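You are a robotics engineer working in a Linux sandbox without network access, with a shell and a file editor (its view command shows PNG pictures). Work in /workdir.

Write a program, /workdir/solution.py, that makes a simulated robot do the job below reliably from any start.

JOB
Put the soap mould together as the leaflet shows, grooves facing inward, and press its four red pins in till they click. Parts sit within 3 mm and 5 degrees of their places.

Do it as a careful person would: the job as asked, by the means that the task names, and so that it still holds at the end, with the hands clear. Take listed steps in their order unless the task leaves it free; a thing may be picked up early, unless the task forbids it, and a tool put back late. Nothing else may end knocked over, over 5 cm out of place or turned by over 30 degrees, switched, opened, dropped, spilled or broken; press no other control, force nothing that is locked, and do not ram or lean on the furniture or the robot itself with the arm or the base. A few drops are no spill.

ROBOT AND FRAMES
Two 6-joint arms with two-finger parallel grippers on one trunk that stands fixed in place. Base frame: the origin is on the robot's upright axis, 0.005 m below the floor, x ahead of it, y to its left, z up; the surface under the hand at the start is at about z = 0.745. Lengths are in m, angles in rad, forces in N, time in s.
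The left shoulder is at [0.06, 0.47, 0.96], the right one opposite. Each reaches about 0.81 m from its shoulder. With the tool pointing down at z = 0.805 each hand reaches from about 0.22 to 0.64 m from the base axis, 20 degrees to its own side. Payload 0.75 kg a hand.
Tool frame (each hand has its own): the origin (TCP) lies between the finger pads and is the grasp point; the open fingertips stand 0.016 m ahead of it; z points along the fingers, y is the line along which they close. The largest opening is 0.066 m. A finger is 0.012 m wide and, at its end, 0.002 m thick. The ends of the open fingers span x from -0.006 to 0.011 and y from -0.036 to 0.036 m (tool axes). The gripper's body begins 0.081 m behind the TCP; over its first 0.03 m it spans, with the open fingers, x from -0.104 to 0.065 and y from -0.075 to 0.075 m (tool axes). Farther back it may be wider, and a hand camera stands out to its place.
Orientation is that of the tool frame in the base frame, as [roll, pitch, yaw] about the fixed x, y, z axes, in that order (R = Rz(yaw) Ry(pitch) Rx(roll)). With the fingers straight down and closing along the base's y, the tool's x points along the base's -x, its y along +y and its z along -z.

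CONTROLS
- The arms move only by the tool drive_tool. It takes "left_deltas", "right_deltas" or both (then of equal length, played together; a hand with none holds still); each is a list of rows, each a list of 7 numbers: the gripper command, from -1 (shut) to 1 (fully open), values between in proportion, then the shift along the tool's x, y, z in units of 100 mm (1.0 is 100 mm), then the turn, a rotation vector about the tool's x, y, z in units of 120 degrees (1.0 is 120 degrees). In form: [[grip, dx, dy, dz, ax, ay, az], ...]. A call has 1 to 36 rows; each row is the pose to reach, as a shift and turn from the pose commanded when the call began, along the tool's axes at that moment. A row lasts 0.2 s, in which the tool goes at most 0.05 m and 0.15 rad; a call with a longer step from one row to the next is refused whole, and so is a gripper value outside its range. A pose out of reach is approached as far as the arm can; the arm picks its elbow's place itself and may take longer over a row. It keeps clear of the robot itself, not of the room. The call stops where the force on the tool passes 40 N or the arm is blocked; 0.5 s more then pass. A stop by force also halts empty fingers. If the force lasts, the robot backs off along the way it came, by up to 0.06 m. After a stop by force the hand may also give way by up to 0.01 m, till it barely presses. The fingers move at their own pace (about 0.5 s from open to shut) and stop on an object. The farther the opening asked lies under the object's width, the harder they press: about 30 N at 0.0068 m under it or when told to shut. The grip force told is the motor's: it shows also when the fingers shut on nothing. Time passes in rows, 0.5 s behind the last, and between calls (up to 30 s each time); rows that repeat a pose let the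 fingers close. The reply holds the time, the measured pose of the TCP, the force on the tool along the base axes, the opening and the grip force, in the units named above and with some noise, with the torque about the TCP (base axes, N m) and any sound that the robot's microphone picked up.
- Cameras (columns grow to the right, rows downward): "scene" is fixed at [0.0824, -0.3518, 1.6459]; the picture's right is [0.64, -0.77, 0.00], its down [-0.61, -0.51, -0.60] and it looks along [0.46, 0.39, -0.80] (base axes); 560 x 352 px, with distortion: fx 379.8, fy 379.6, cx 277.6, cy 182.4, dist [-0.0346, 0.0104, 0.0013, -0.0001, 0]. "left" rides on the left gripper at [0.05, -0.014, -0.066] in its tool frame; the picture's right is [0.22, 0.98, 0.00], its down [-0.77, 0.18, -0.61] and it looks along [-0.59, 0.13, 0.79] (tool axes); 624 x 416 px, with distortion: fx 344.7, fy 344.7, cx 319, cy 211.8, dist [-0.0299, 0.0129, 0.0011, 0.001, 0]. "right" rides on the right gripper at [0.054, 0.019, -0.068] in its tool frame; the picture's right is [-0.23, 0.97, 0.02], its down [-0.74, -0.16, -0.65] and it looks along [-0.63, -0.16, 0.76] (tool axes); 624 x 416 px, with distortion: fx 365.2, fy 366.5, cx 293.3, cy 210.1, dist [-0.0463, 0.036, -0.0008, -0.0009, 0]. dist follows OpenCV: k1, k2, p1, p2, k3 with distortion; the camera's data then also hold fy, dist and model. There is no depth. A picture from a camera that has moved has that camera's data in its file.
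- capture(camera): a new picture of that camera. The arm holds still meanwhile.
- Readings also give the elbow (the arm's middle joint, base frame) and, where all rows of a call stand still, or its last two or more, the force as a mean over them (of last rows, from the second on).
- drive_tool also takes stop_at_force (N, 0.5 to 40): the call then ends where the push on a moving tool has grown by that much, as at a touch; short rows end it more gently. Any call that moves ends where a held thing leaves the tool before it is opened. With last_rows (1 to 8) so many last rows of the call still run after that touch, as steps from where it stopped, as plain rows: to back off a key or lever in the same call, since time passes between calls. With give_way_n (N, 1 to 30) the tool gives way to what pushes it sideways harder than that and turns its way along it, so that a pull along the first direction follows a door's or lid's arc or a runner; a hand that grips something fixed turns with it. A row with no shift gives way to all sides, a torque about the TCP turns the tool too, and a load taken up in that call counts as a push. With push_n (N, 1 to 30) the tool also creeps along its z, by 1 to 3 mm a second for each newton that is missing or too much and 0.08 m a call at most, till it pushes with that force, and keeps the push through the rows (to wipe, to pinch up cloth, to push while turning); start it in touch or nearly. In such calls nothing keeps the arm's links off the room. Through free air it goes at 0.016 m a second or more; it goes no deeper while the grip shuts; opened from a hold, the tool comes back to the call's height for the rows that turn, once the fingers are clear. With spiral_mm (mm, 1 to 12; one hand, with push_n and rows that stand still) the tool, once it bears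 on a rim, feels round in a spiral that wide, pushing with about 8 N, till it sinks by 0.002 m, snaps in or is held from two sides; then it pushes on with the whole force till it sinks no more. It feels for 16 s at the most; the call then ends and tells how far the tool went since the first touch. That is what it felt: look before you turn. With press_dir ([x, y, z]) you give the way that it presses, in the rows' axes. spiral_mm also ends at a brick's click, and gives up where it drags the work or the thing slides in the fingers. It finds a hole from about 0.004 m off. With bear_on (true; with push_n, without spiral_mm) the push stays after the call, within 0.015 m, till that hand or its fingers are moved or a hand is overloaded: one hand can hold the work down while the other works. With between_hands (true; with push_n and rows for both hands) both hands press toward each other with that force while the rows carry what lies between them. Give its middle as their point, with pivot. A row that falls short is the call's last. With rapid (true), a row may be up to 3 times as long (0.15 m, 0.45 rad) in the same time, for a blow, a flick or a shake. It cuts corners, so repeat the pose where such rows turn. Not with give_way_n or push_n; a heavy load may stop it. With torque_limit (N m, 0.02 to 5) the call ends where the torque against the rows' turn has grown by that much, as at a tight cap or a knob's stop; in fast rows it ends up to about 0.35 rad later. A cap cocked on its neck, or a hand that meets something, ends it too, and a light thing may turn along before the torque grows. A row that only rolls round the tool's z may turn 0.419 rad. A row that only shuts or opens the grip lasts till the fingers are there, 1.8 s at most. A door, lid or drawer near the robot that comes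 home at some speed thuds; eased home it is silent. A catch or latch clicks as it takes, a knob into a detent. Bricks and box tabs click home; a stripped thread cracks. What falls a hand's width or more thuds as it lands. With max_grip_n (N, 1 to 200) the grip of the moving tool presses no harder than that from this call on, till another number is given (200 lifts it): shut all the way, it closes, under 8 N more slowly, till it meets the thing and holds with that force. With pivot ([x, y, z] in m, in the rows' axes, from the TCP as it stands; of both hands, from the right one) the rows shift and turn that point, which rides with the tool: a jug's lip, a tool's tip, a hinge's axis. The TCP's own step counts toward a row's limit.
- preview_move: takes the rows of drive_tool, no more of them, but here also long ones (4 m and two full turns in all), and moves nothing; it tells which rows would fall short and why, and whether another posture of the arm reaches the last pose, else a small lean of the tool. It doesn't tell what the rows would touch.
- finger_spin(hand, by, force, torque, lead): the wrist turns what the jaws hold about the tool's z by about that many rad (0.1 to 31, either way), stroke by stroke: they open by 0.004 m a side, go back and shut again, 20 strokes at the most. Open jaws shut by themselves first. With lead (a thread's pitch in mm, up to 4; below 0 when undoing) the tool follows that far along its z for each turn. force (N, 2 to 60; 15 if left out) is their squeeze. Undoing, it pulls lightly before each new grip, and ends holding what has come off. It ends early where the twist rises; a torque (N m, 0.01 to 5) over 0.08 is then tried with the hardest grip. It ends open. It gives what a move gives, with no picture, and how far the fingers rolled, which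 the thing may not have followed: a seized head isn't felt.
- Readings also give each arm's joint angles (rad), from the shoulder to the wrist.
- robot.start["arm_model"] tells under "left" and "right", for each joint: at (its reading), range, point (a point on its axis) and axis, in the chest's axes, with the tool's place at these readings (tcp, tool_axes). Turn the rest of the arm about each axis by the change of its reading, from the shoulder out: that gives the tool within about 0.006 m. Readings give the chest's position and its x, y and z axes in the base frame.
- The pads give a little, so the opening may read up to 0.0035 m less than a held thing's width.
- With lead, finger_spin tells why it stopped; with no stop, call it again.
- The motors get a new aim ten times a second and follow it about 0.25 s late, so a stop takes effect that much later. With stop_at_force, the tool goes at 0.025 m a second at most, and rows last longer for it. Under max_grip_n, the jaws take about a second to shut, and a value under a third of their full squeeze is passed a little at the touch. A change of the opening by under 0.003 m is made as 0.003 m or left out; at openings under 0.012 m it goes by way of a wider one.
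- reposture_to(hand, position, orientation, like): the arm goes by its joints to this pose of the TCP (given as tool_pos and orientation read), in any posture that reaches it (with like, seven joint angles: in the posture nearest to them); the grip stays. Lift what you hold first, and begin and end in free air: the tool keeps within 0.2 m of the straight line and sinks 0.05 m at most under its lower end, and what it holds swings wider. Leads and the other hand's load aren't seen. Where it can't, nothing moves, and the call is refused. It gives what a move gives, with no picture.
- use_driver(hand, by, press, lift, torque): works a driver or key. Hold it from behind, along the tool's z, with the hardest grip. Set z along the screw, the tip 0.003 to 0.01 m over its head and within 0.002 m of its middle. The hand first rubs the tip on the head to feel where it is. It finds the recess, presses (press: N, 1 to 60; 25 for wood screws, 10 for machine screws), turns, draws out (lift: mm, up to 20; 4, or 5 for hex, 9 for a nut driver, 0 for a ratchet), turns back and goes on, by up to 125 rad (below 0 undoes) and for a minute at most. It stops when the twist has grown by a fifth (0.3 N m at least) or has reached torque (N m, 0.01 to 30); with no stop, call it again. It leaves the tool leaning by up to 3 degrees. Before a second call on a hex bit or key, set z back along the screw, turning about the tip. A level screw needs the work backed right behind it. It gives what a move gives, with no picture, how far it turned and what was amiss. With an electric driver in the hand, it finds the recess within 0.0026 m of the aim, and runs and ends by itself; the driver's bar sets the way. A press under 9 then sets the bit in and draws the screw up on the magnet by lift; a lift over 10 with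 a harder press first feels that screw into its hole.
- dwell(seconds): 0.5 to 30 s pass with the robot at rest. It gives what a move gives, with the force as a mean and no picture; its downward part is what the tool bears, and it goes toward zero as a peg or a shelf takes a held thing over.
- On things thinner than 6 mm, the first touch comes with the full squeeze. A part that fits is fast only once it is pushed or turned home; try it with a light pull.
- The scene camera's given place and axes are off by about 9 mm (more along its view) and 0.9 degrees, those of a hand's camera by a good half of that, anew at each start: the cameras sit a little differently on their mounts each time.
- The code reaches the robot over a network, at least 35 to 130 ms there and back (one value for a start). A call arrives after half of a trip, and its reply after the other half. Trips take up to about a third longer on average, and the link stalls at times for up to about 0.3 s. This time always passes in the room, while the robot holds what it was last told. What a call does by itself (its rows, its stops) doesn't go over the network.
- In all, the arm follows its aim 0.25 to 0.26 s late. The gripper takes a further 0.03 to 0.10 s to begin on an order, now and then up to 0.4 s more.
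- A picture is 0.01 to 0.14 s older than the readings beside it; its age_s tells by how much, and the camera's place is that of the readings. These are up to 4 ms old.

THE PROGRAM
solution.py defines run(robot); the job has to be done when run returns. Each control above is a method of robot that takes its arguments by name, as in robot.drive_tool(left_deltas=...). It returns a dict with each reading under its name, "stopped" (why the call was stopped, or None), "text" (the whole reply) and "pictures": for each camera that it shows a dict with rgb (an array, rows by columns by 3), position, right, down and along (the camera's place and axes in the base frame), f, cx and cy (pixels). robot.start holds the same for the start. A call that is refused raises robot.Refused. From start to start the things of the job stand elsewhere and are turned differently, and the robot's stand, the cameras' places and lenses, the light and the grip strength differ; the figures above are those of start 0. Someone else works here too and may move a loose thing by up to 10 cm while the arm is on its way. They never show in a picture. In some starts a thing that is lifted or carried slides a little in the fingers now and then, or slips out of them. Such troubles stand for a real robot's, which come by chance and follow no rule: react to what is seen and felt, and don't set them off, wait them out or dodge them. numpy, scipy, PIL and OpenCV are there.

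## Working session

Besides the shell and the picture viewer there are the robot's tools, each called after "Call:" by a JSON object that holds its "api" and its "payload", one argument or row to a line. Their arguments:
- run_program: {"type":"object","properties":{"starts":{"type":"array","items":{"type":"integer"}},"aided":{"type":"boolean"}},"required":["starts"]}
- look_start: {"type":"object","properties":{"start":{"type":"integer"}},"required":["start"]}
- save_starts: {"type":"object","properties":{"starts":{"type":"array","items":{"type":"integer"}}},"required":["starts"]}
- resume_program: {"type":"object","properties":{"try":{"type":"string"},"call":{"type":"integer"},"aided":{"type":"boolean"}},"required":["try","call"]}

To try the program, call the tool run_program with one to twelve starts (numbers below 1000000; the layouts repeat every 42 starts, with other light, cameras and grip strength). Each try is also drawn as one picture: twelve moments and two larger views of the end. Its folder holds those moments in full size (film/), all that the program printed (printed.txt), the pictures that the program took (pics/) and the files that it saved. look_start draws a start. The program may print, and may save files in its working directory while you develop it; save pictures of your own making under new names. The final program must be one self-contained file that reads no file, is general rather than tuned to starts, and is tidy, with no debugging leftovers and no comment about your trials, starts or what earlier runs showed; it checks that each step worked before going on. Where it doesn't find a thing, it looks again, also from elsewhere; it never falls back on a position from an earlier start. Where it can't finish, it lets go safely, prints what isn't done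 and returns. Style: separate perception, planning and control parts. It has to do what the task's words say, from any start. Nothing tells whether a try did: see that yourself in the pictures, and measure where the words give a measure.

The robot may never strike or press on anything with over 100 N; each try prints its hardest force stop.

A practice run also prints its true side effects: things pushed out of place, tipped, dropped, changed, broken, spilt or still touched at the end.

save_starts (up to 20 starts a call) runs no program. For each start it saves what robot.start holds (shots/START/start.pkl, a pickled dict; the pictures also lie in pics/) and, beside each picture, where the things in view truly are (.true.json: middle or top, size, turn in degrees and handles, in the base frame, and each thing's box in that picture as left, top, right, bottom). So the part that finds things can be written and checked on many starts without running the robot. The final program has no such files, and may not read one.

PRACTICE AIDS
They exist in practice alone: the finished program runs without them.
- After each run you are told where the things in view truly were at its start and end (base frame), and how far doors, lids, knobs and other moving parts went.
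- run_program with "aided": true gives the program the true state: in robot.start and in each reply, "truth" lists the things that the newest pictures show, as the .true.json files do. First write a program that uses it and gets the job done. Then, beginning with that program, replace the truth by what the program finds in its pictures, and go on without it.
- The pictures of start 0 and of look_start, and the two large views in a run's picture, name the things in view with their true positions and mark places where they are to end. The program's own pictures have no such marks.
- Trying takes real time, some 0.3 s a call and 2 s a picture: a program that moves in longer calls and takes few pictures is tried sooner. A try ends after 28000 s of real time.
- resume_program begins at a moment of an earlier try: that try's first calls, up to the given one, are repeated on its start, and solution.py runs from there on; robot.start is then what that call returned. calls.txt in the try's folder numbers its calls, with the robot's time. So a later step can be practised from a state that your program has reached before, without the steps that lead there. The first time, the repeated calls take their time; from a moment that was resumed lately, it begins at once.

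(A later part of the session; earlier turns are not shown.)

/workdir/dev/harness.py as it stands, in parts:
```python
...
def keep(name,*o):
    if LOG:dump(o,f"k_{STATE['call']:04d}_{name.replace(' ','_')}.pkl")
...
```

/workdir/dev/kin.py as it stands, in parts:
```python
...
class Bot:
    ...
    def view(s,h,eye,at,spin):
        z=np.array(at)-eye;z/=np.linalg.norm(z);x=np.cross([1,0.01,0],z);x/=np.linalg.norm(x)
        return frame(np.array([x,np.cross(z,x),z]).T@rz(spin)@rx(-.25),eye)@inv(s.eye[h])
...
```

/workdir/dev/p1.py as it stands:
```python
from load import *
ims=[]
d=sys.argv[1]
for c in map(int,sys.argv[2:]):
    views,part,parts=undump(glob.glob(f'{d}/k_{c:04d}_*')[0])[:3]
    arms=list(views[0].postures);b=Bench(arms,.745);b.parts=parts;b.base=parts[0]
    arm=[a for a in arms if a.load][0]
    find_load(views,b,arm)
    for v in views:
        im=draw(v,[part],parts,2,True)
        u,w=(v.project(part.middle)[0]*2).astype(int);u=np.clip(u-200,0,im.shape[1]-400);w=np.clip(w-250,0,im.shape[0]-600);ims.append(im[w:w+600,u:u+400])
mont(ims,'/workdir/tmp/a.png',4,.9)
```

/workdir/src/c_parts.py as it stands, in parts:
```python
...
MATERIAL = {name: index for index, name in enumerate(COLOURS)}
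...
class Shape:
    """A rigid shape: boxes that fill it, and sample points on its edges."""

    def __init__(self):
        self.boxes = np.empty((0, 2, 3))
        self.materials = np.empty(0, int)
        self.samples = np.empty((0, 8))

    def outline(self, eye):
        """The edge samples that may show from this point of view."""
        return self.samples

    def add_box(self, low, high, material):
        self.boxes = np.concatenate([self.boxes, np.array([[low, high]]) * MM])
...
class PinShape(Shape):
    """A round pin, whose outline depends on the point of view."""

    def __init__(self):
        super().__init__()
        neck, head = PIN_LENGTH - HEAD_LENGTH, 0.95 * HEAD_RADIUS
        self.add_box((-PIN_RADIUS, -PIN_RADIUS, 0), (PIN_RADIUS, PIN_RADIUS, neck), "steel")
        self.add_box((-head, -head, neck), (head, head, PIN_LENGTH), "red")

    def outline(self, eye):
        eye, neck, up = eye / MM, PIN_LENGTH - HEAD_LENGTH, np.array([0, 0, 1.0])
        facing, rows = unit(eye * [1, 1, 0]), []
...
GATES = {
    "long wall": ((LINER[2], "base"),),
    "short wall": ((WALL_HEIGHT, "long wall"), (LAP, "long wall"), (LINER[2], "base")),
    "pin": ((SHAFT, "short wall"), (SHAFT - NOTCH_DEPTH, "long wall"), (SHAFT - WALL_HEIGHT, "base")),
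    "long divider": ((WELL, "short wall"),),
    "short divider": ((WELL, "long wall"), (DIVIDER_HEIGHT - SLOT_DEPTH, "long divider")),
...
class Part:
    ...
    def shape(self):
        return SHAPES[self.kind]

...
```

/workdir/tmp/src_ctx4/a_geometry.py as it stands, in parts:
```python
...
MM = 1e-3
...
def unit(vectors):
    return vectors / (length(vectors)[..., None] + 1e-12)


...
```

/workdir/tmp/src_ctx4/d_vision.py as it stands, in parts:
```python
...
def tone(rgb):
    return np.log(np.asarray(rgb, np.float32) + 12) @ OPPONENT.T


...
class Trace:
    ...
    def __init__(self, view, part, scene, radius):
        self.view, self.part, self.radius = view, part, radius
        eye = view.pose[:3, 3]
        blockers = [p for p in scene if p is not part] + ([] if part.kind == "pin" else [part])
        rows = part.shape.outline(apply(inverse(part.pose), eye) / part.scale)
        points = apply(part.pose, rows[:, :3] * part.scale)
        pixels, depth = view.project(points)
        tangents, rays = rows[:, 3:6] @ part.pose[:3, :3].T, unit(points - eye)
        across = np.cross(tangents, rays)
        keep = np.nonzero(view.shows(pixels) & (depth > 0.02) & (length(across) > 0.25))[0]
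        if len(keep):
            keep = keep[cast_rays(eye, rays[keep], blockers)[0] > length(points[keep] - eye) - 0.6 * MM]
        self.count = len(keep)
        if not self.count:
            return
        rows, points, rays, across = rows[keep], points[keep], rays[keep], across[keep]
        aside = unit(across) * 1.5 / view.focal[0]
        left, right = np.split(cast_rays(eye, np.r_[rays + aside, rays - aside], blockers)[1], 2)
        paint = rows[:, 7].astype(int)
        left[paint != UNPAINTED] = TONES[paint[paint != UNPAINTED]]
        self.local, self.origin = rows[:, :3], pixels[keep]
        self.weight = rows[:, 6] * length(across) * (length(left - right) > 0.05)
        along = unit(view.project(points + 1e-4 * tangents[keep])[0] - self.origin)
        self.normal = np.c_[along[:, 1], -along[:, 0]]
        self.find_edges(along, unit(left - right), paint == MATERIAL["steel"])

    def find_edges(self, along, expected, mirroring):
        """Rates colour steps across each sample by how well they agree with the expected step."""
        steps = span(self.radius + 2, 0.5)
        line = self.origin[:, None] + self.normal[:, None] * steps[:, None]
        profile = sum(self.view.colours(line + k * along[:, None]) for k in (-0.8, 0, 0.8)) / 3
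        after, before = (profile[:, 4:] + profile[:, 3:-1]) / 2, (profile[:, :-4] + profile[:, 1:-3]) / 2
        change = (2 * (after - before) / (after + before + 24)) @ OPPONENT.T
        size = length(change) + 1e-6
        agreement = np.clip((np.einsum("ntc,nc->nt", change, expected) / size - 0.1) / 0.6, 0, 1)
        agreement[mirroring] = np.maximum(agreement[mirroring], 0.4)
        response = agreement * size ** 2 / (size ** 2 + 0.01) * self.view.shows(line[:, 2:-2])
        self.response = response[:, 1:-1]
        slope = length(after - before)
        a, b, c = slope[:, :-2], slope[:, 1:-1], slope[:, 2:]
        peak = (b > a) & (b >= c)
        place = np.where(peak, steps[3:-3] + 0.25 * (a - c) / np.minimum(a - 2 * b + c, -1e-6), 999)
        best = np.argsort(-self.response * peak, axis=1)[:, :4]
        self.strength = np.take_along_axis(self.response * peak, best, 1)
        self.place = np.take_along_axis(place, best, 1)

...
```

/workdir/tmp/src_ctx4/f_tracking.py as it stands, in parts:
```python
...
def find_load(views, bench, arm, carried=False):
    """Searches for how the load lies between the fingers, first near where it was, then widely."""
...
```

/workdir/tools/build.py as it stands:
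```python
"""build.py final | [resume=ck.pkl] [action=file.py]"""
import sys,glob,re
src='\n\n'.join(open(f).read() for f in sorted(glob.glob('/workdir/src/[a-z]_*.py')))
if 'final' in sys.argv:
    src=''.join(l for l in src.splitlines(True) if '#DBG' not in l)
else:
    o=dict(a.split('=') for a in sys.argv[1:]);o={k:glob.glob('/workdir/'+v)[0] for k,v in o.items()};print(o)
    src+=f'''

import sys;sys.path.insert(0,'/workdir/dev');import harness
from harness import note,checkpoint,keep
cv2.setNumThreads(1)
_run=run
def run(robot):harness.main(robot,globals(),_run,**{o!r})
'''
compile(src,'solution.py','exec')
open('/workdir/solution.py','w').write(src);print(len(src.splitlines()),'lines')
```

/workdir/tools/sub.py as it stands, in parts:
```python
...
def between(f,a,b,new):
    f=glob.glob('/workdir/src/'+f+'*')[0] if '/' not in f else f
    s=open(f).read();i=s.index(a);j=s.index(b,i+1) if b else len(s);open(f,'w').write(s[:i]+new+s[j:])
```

View /workdir/tmp/a.png

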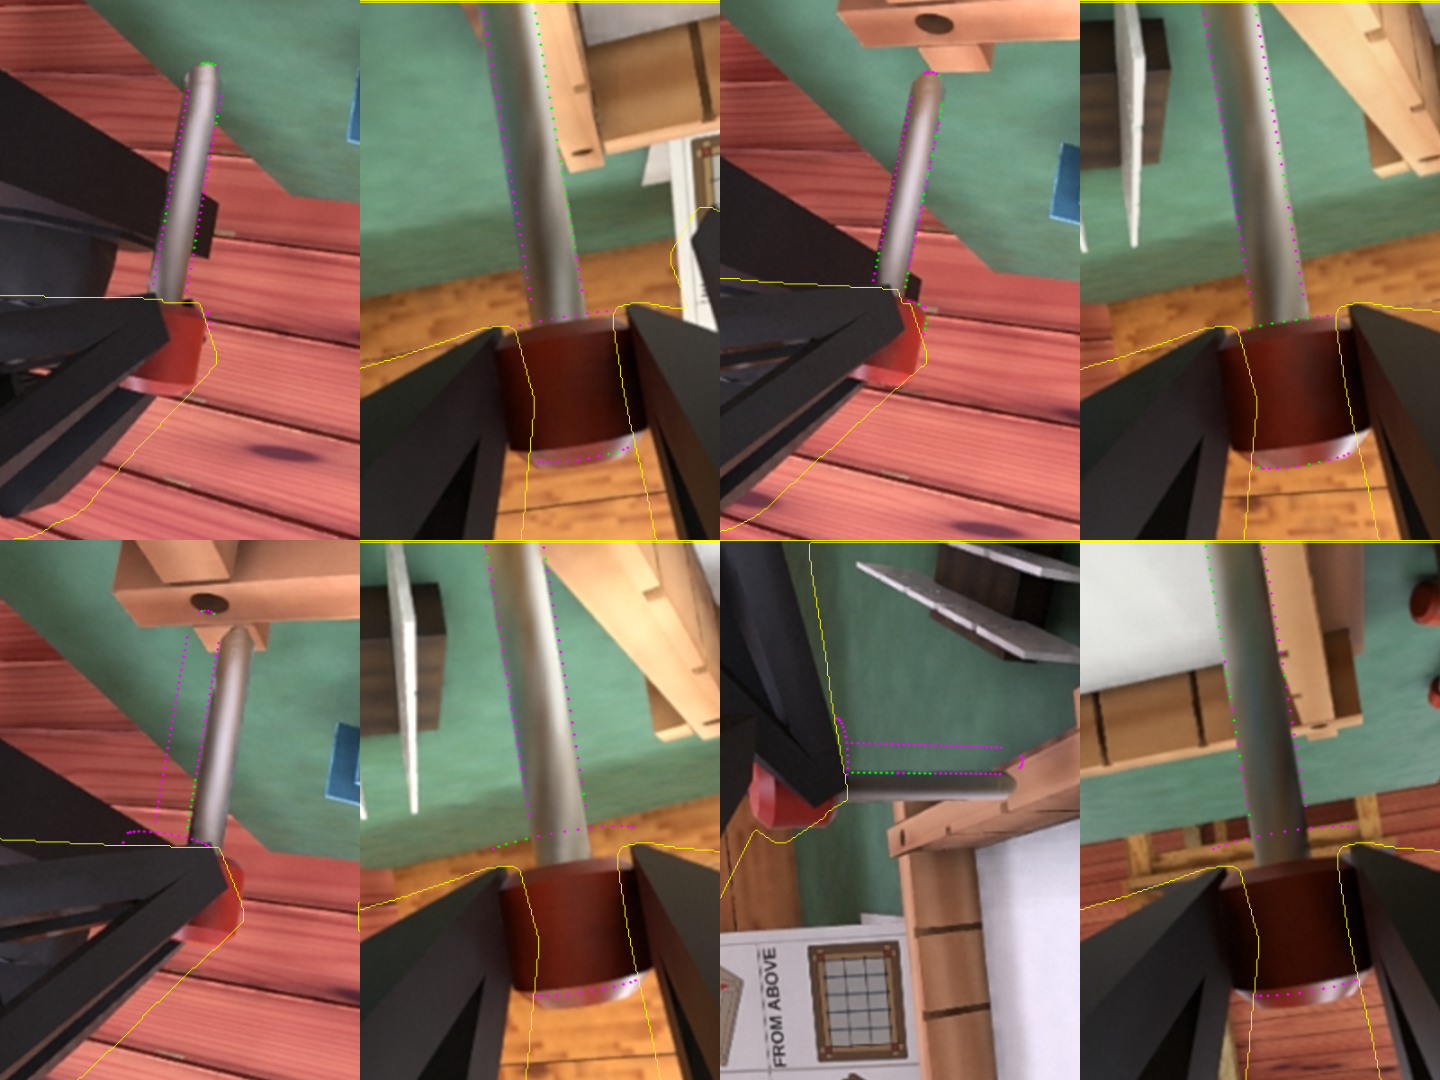

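```bash
cd /workdir && export OPENBLAS_NUM_THREADS=1 && cat > tmp/e.py <<'EOF'
from tools.sub import sub,between
sub('d_','''        self.normal = np.c_[along[:, 1], -along[:, 0]]
        self.find_edges(along, unit(left - right), paint == MATERIAL["steel"])
''','''        coarseness = np.maximum(part.shape.softness * view.focal[0] / depth[keep, None], 1)
        self.normal = along[:, ::-1] * [1, -1] / coarseness
        self.find_edges(along * coarseness, unit(left - right), paint == MATERIAL["steel"])
''')
sub('d_','self.origin[:, None] + self.normal[:, None] * steps[:, None]','self.origin[:, None] + along[:, None, ::-1] * [1, -1] * steps[:, None]')
sub('c_','''on its edges."""

    def __init__(self):
        self.boxes''','''on its edges."""
    softness = 0.0  # how blurred its edges look

    def __init__(self):
        self.boxes''')
sub('c_','''depends on the point of view."""
''','''depends on the point of view."""
    softness = 0.8 * MM
''')
EOF
python -c "exec(open('tmp/e.py').read())"; python dev/p1.py runs/014_start7 309 312 321 330
```

```text
   0    0.0  load 0.368 0.368 [-3.2 -0.1 -1.4 1.1 -3.8 -0.7] 18.200
   0    0.0  load 0.377 0.377 [-2.5 -0.3 -0.6 2.7 16.4 -1.8] 18.200
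   0    0.0  load 0.340 0.404 [-6.2 -0.4 5.5 1.2 31.3 -1.4] 18.200
   0    0.0  load 0.246 0.399 [-6.2 -0.3 4.9 3.7 3.9 -1.9] 18.200
```

View /workdir/tmp/a.png

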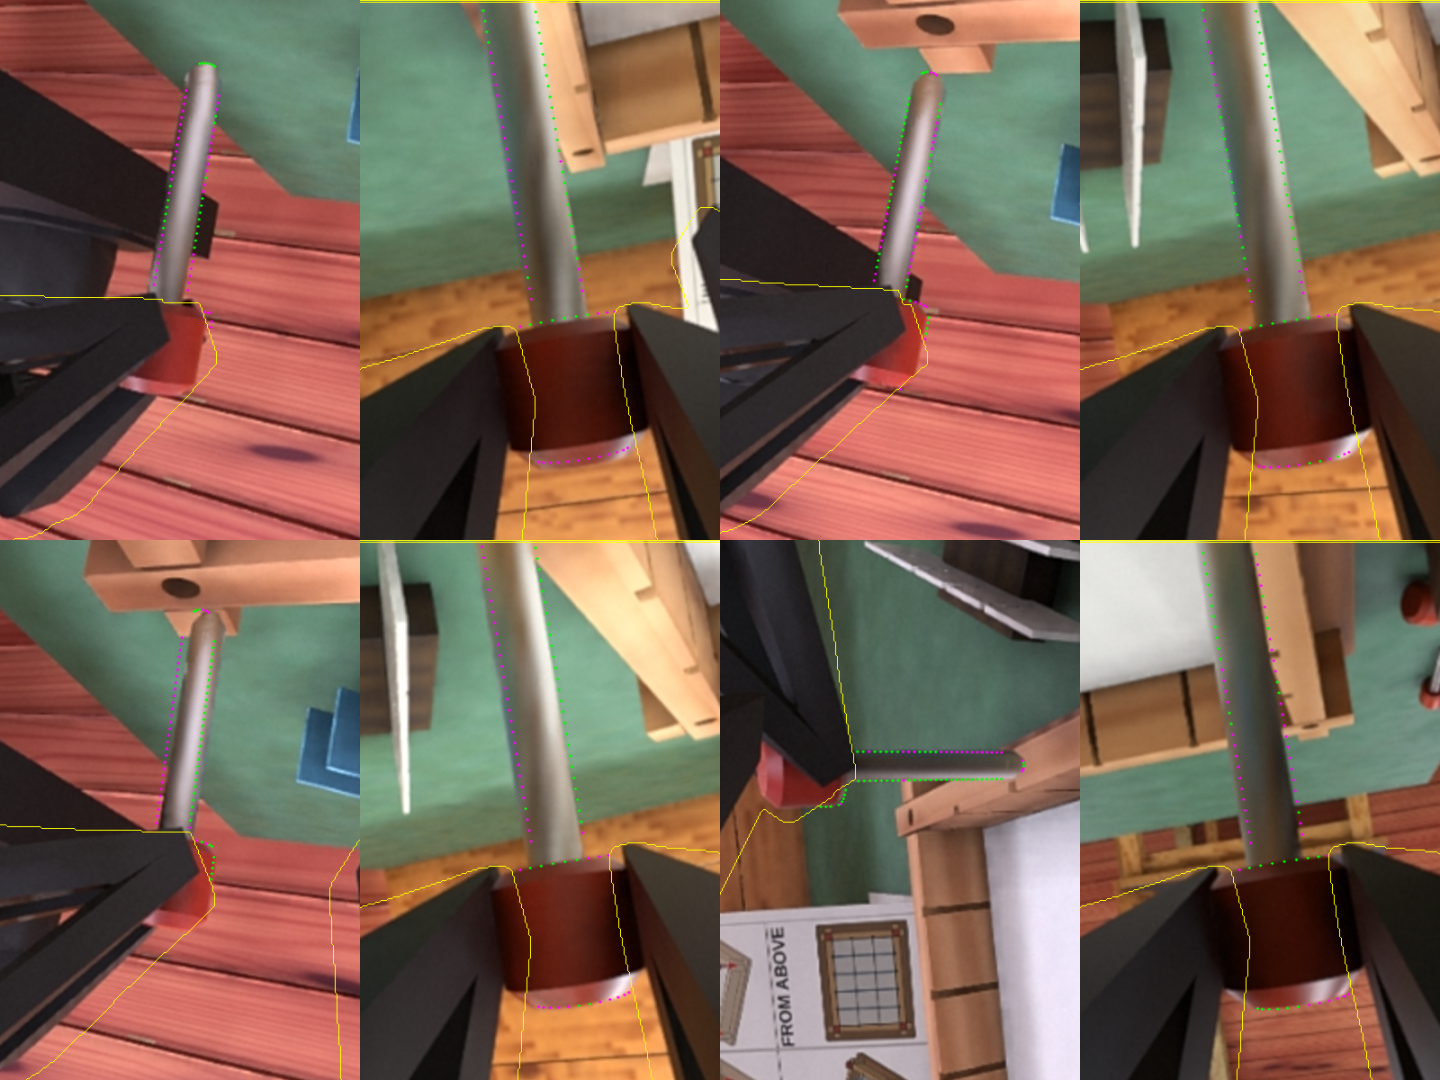

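```bash
cd /workdir && export OPENBLAS_NUM_THREADS=1 && cat > tmp/e.py <<'EOF'
from tools.sub import sub,between
sub('d_','unit(left - right), paint == MATERIAL["steel"])','left[:, None], right[:, None])')
sub('d_','def find_edges(self, along, expected, mirroring):','def find_edges(self, along, left, right):')
between('d_','        agreement = np.clip((np.einsum("ntc','        response = agreement','''        expected, least = left - right, 0.0
        if self.part.kind == "pin":  # it is glossy, and may show against anything
            expected, least = (left - tone(before)) * [0.25, 1, 1], 0.25
        agreement = np.clip(((change * unit(expected)).sum(2) / size - 0.1) / 0.6, least, 1)
''')
EOF
python -c "exec(open('tmp/e.py').read())"; python dev/p1.py runs/014_start7 309 312 321 330; cat dev/t_find.py
```

```text
   0    0.0  load 0.496 0.496 [-3.0 -0.1 -1.7 0.3 -13.3 -0.3] 18.200
   0    0.0  load 0.471 0.471 [-2.3 -0.2 -0.6 4.0 4.3 -2.6] 18.200
   0    0.0  load 0.335 0.436 [-6.3 -0.3 5.0 5.9 10.8 -5.0] 18.200
   0    0.0  load 0.239 0.363 [-6.1 -0.4 4.9 4.2 2.5 -2.2] 18.200
from load import *
ims=[];quiet()
for d,j in surveys():
    if len(sys.argv)>1 and d.split('start')[1] not in sys.argv[1:]:continue
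    b=j.bench;V=j.survey;t0=time.time()
    b.outline=find_outline(V,b.table)
    if not any(p.kind=='leaflet' for p in b.parts):b.parts=[b.base,find_leaflet(j.cal+[j.scene],b)]
    find_stock(V,b);dump(j,d+'/found.pkl')
    T=true_parts(d,b.base);o=[]
    for p in b.parts[2:]:
        t=min([t for t in T if t.kind==p.kind],key=lambda t:length(t.c-p.middle))
        e=(yaw_of(p.pose)-yaw_of(t.pose))/DEG;m=360 if 'wall' in p.kind else 180
        e=(e+m/2)%m-m/2 if p.kind!='pin' else 0;dd=length(t.c-p.middle)*1e3;q=getattr(p,'quality',1)
        if dd>2.5 or abs(e)>1.5 or q<.45:o.append(f"{p.kind} {dd:.1f}/{e:.1f} q{q:.2f}")
    print(d[-12:],len(b.parts),f'{time.time()-t0:.0f}s',' | '.join(o),flush=True)
```

View /workdir/tmp/a.png

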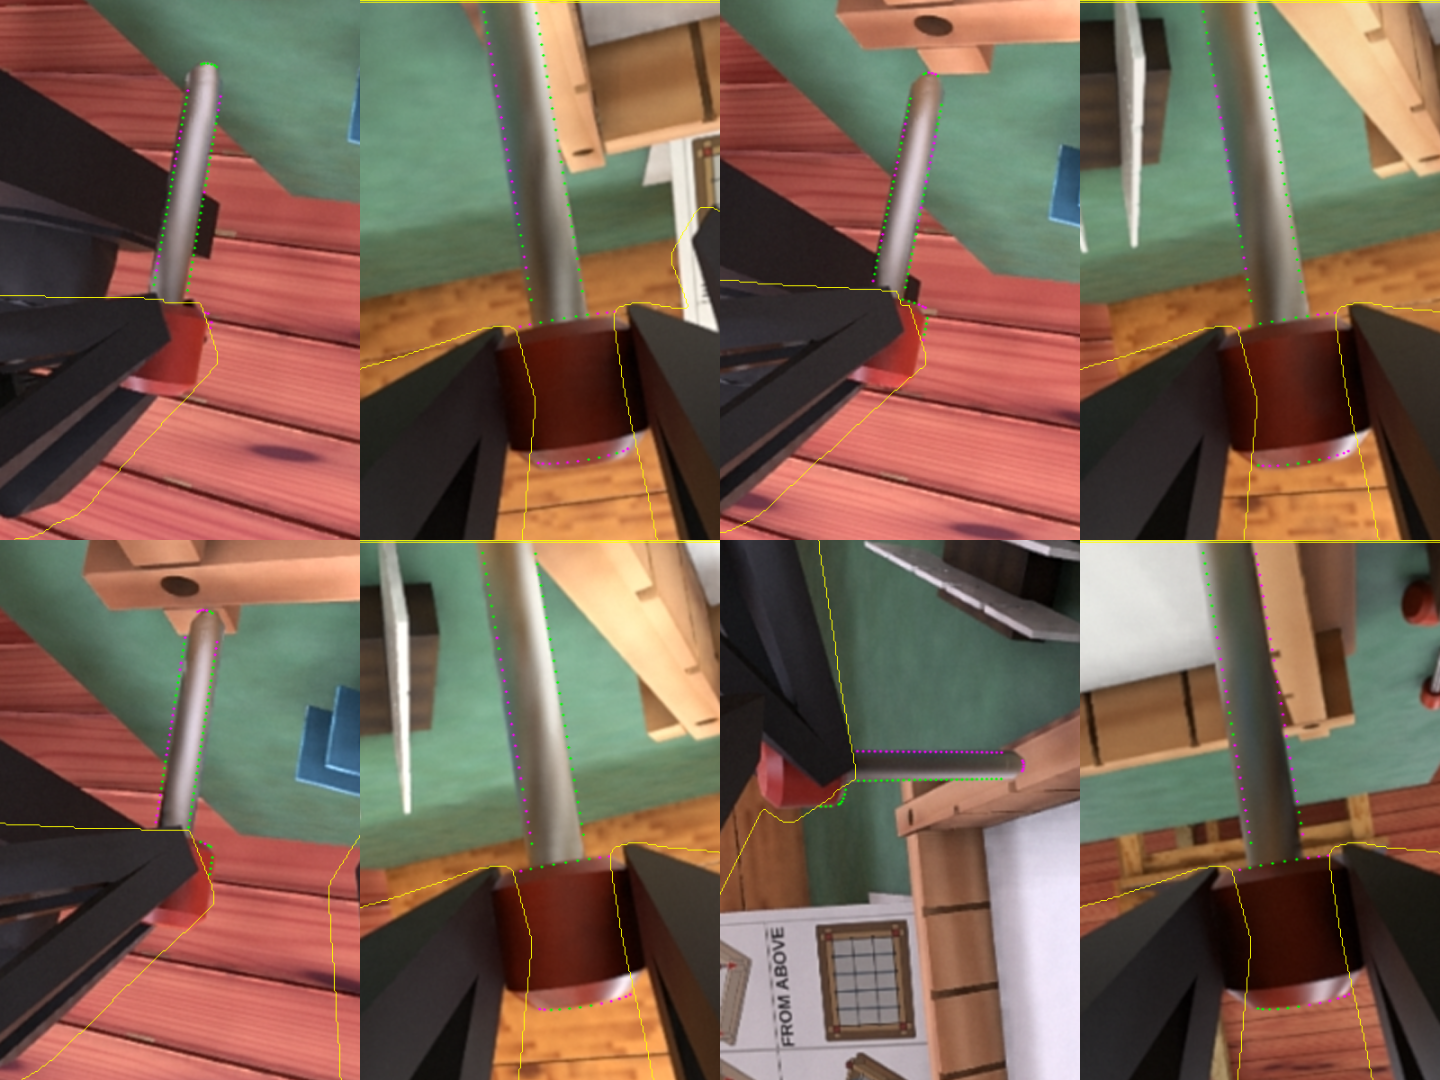

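```bash
cd /workdir && export OPENBLAS_NUM_THREADS=1 && cat > tmp/e.py <<'EOF'
from tools.sub import sub,between
sub('j_','''        found = find_load(views, self.bench, self.arm, carried)
        keep("watch"''','''        hidden = self.part.kind == "pin" and self.gate != GATES["pin"][0]
        found = hidden or find_load(views, self.bench, self.arm, carried)
        keep("watch"''')
sub('k_','self.bench.setbacks > 1','self.bench.setbacks > 2')
EOF
python -c "exec(open('tmp/e.py').read())"; python tools/build.py; (timeout 500 python dev/t_find.py 0 1 2 3 4 5 6 7 > tmp/f1.txt 2>&1 &) ; timeout 500 python dev/t_find.py 9 10 11 12 13 14 16 17; cat tmp/f1.txt; df -h /workdir | tail -1
```

```text
{}
2433 lines
/011_start10 18 12s 
/011_start11 18 15s short divider 2.6/-0.8 q0.65 | short divider 2.7/-0.8 q0.64 | holder 2.7/-0.8 q1.00
/011_start13 18 12s pin 3.6/0.0 q0.52
/011_start16 18 14s 
s/011_start9 18 12s 
/012_start12 18 13s pin 2.6/0.0 q0.57
/014_start10 18 14s 
/014_start11 18 13s long wall 2.9/-0.2 q0.75 | long wall 2.5/0.0 q0.70 | long divider 2.6/-0.8 q0.70 | long divider 2.6/-0.8 q0.68 | short divider 3.6/-0.8 q0.67 | short divider 4.0/-0.1 q0.66 | short divider 3.7/-0.8 q0.65 | short divider 3.4/-0.7 q0.56 | holder 3.7/-0.8 q1.00 | pin 2.6/0.0 q0.66 | pin 3.3/0.0 q0.63
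/014_start12 18 13s 
s/011_start2 18 12s 
s/011_start6 17 13s 
s/012_start0 17 15s short wall 3.6/0.7 q0.75 | short wall 4.8/0.6 q0.68 | short divider 1.7/0.1 q0.39 | holder 4.7/-0.9 q1.00
s/012_start7 18 14s 
s/013_start1 18 12s short divider 2.5/0.3 q0.49 | pin 2.5/0.0 q0.66
s/013_start3 18 12s long wall 2.6/0.9 q0.75 | long wall 3.4/0.0 q0.73 | short wall 4.0/0.9 q0.79 | short wall 3.0/0.9 q0.76 | short divider 2.7/0.1 q0.52 | short divider 1.8/0.0 q0.43
s/014_start1 18 13s 
s/014_start2 18 13s 
s/014_start7 18 12s 
/dev/vda        252G  7.7G   74G  10% /
```

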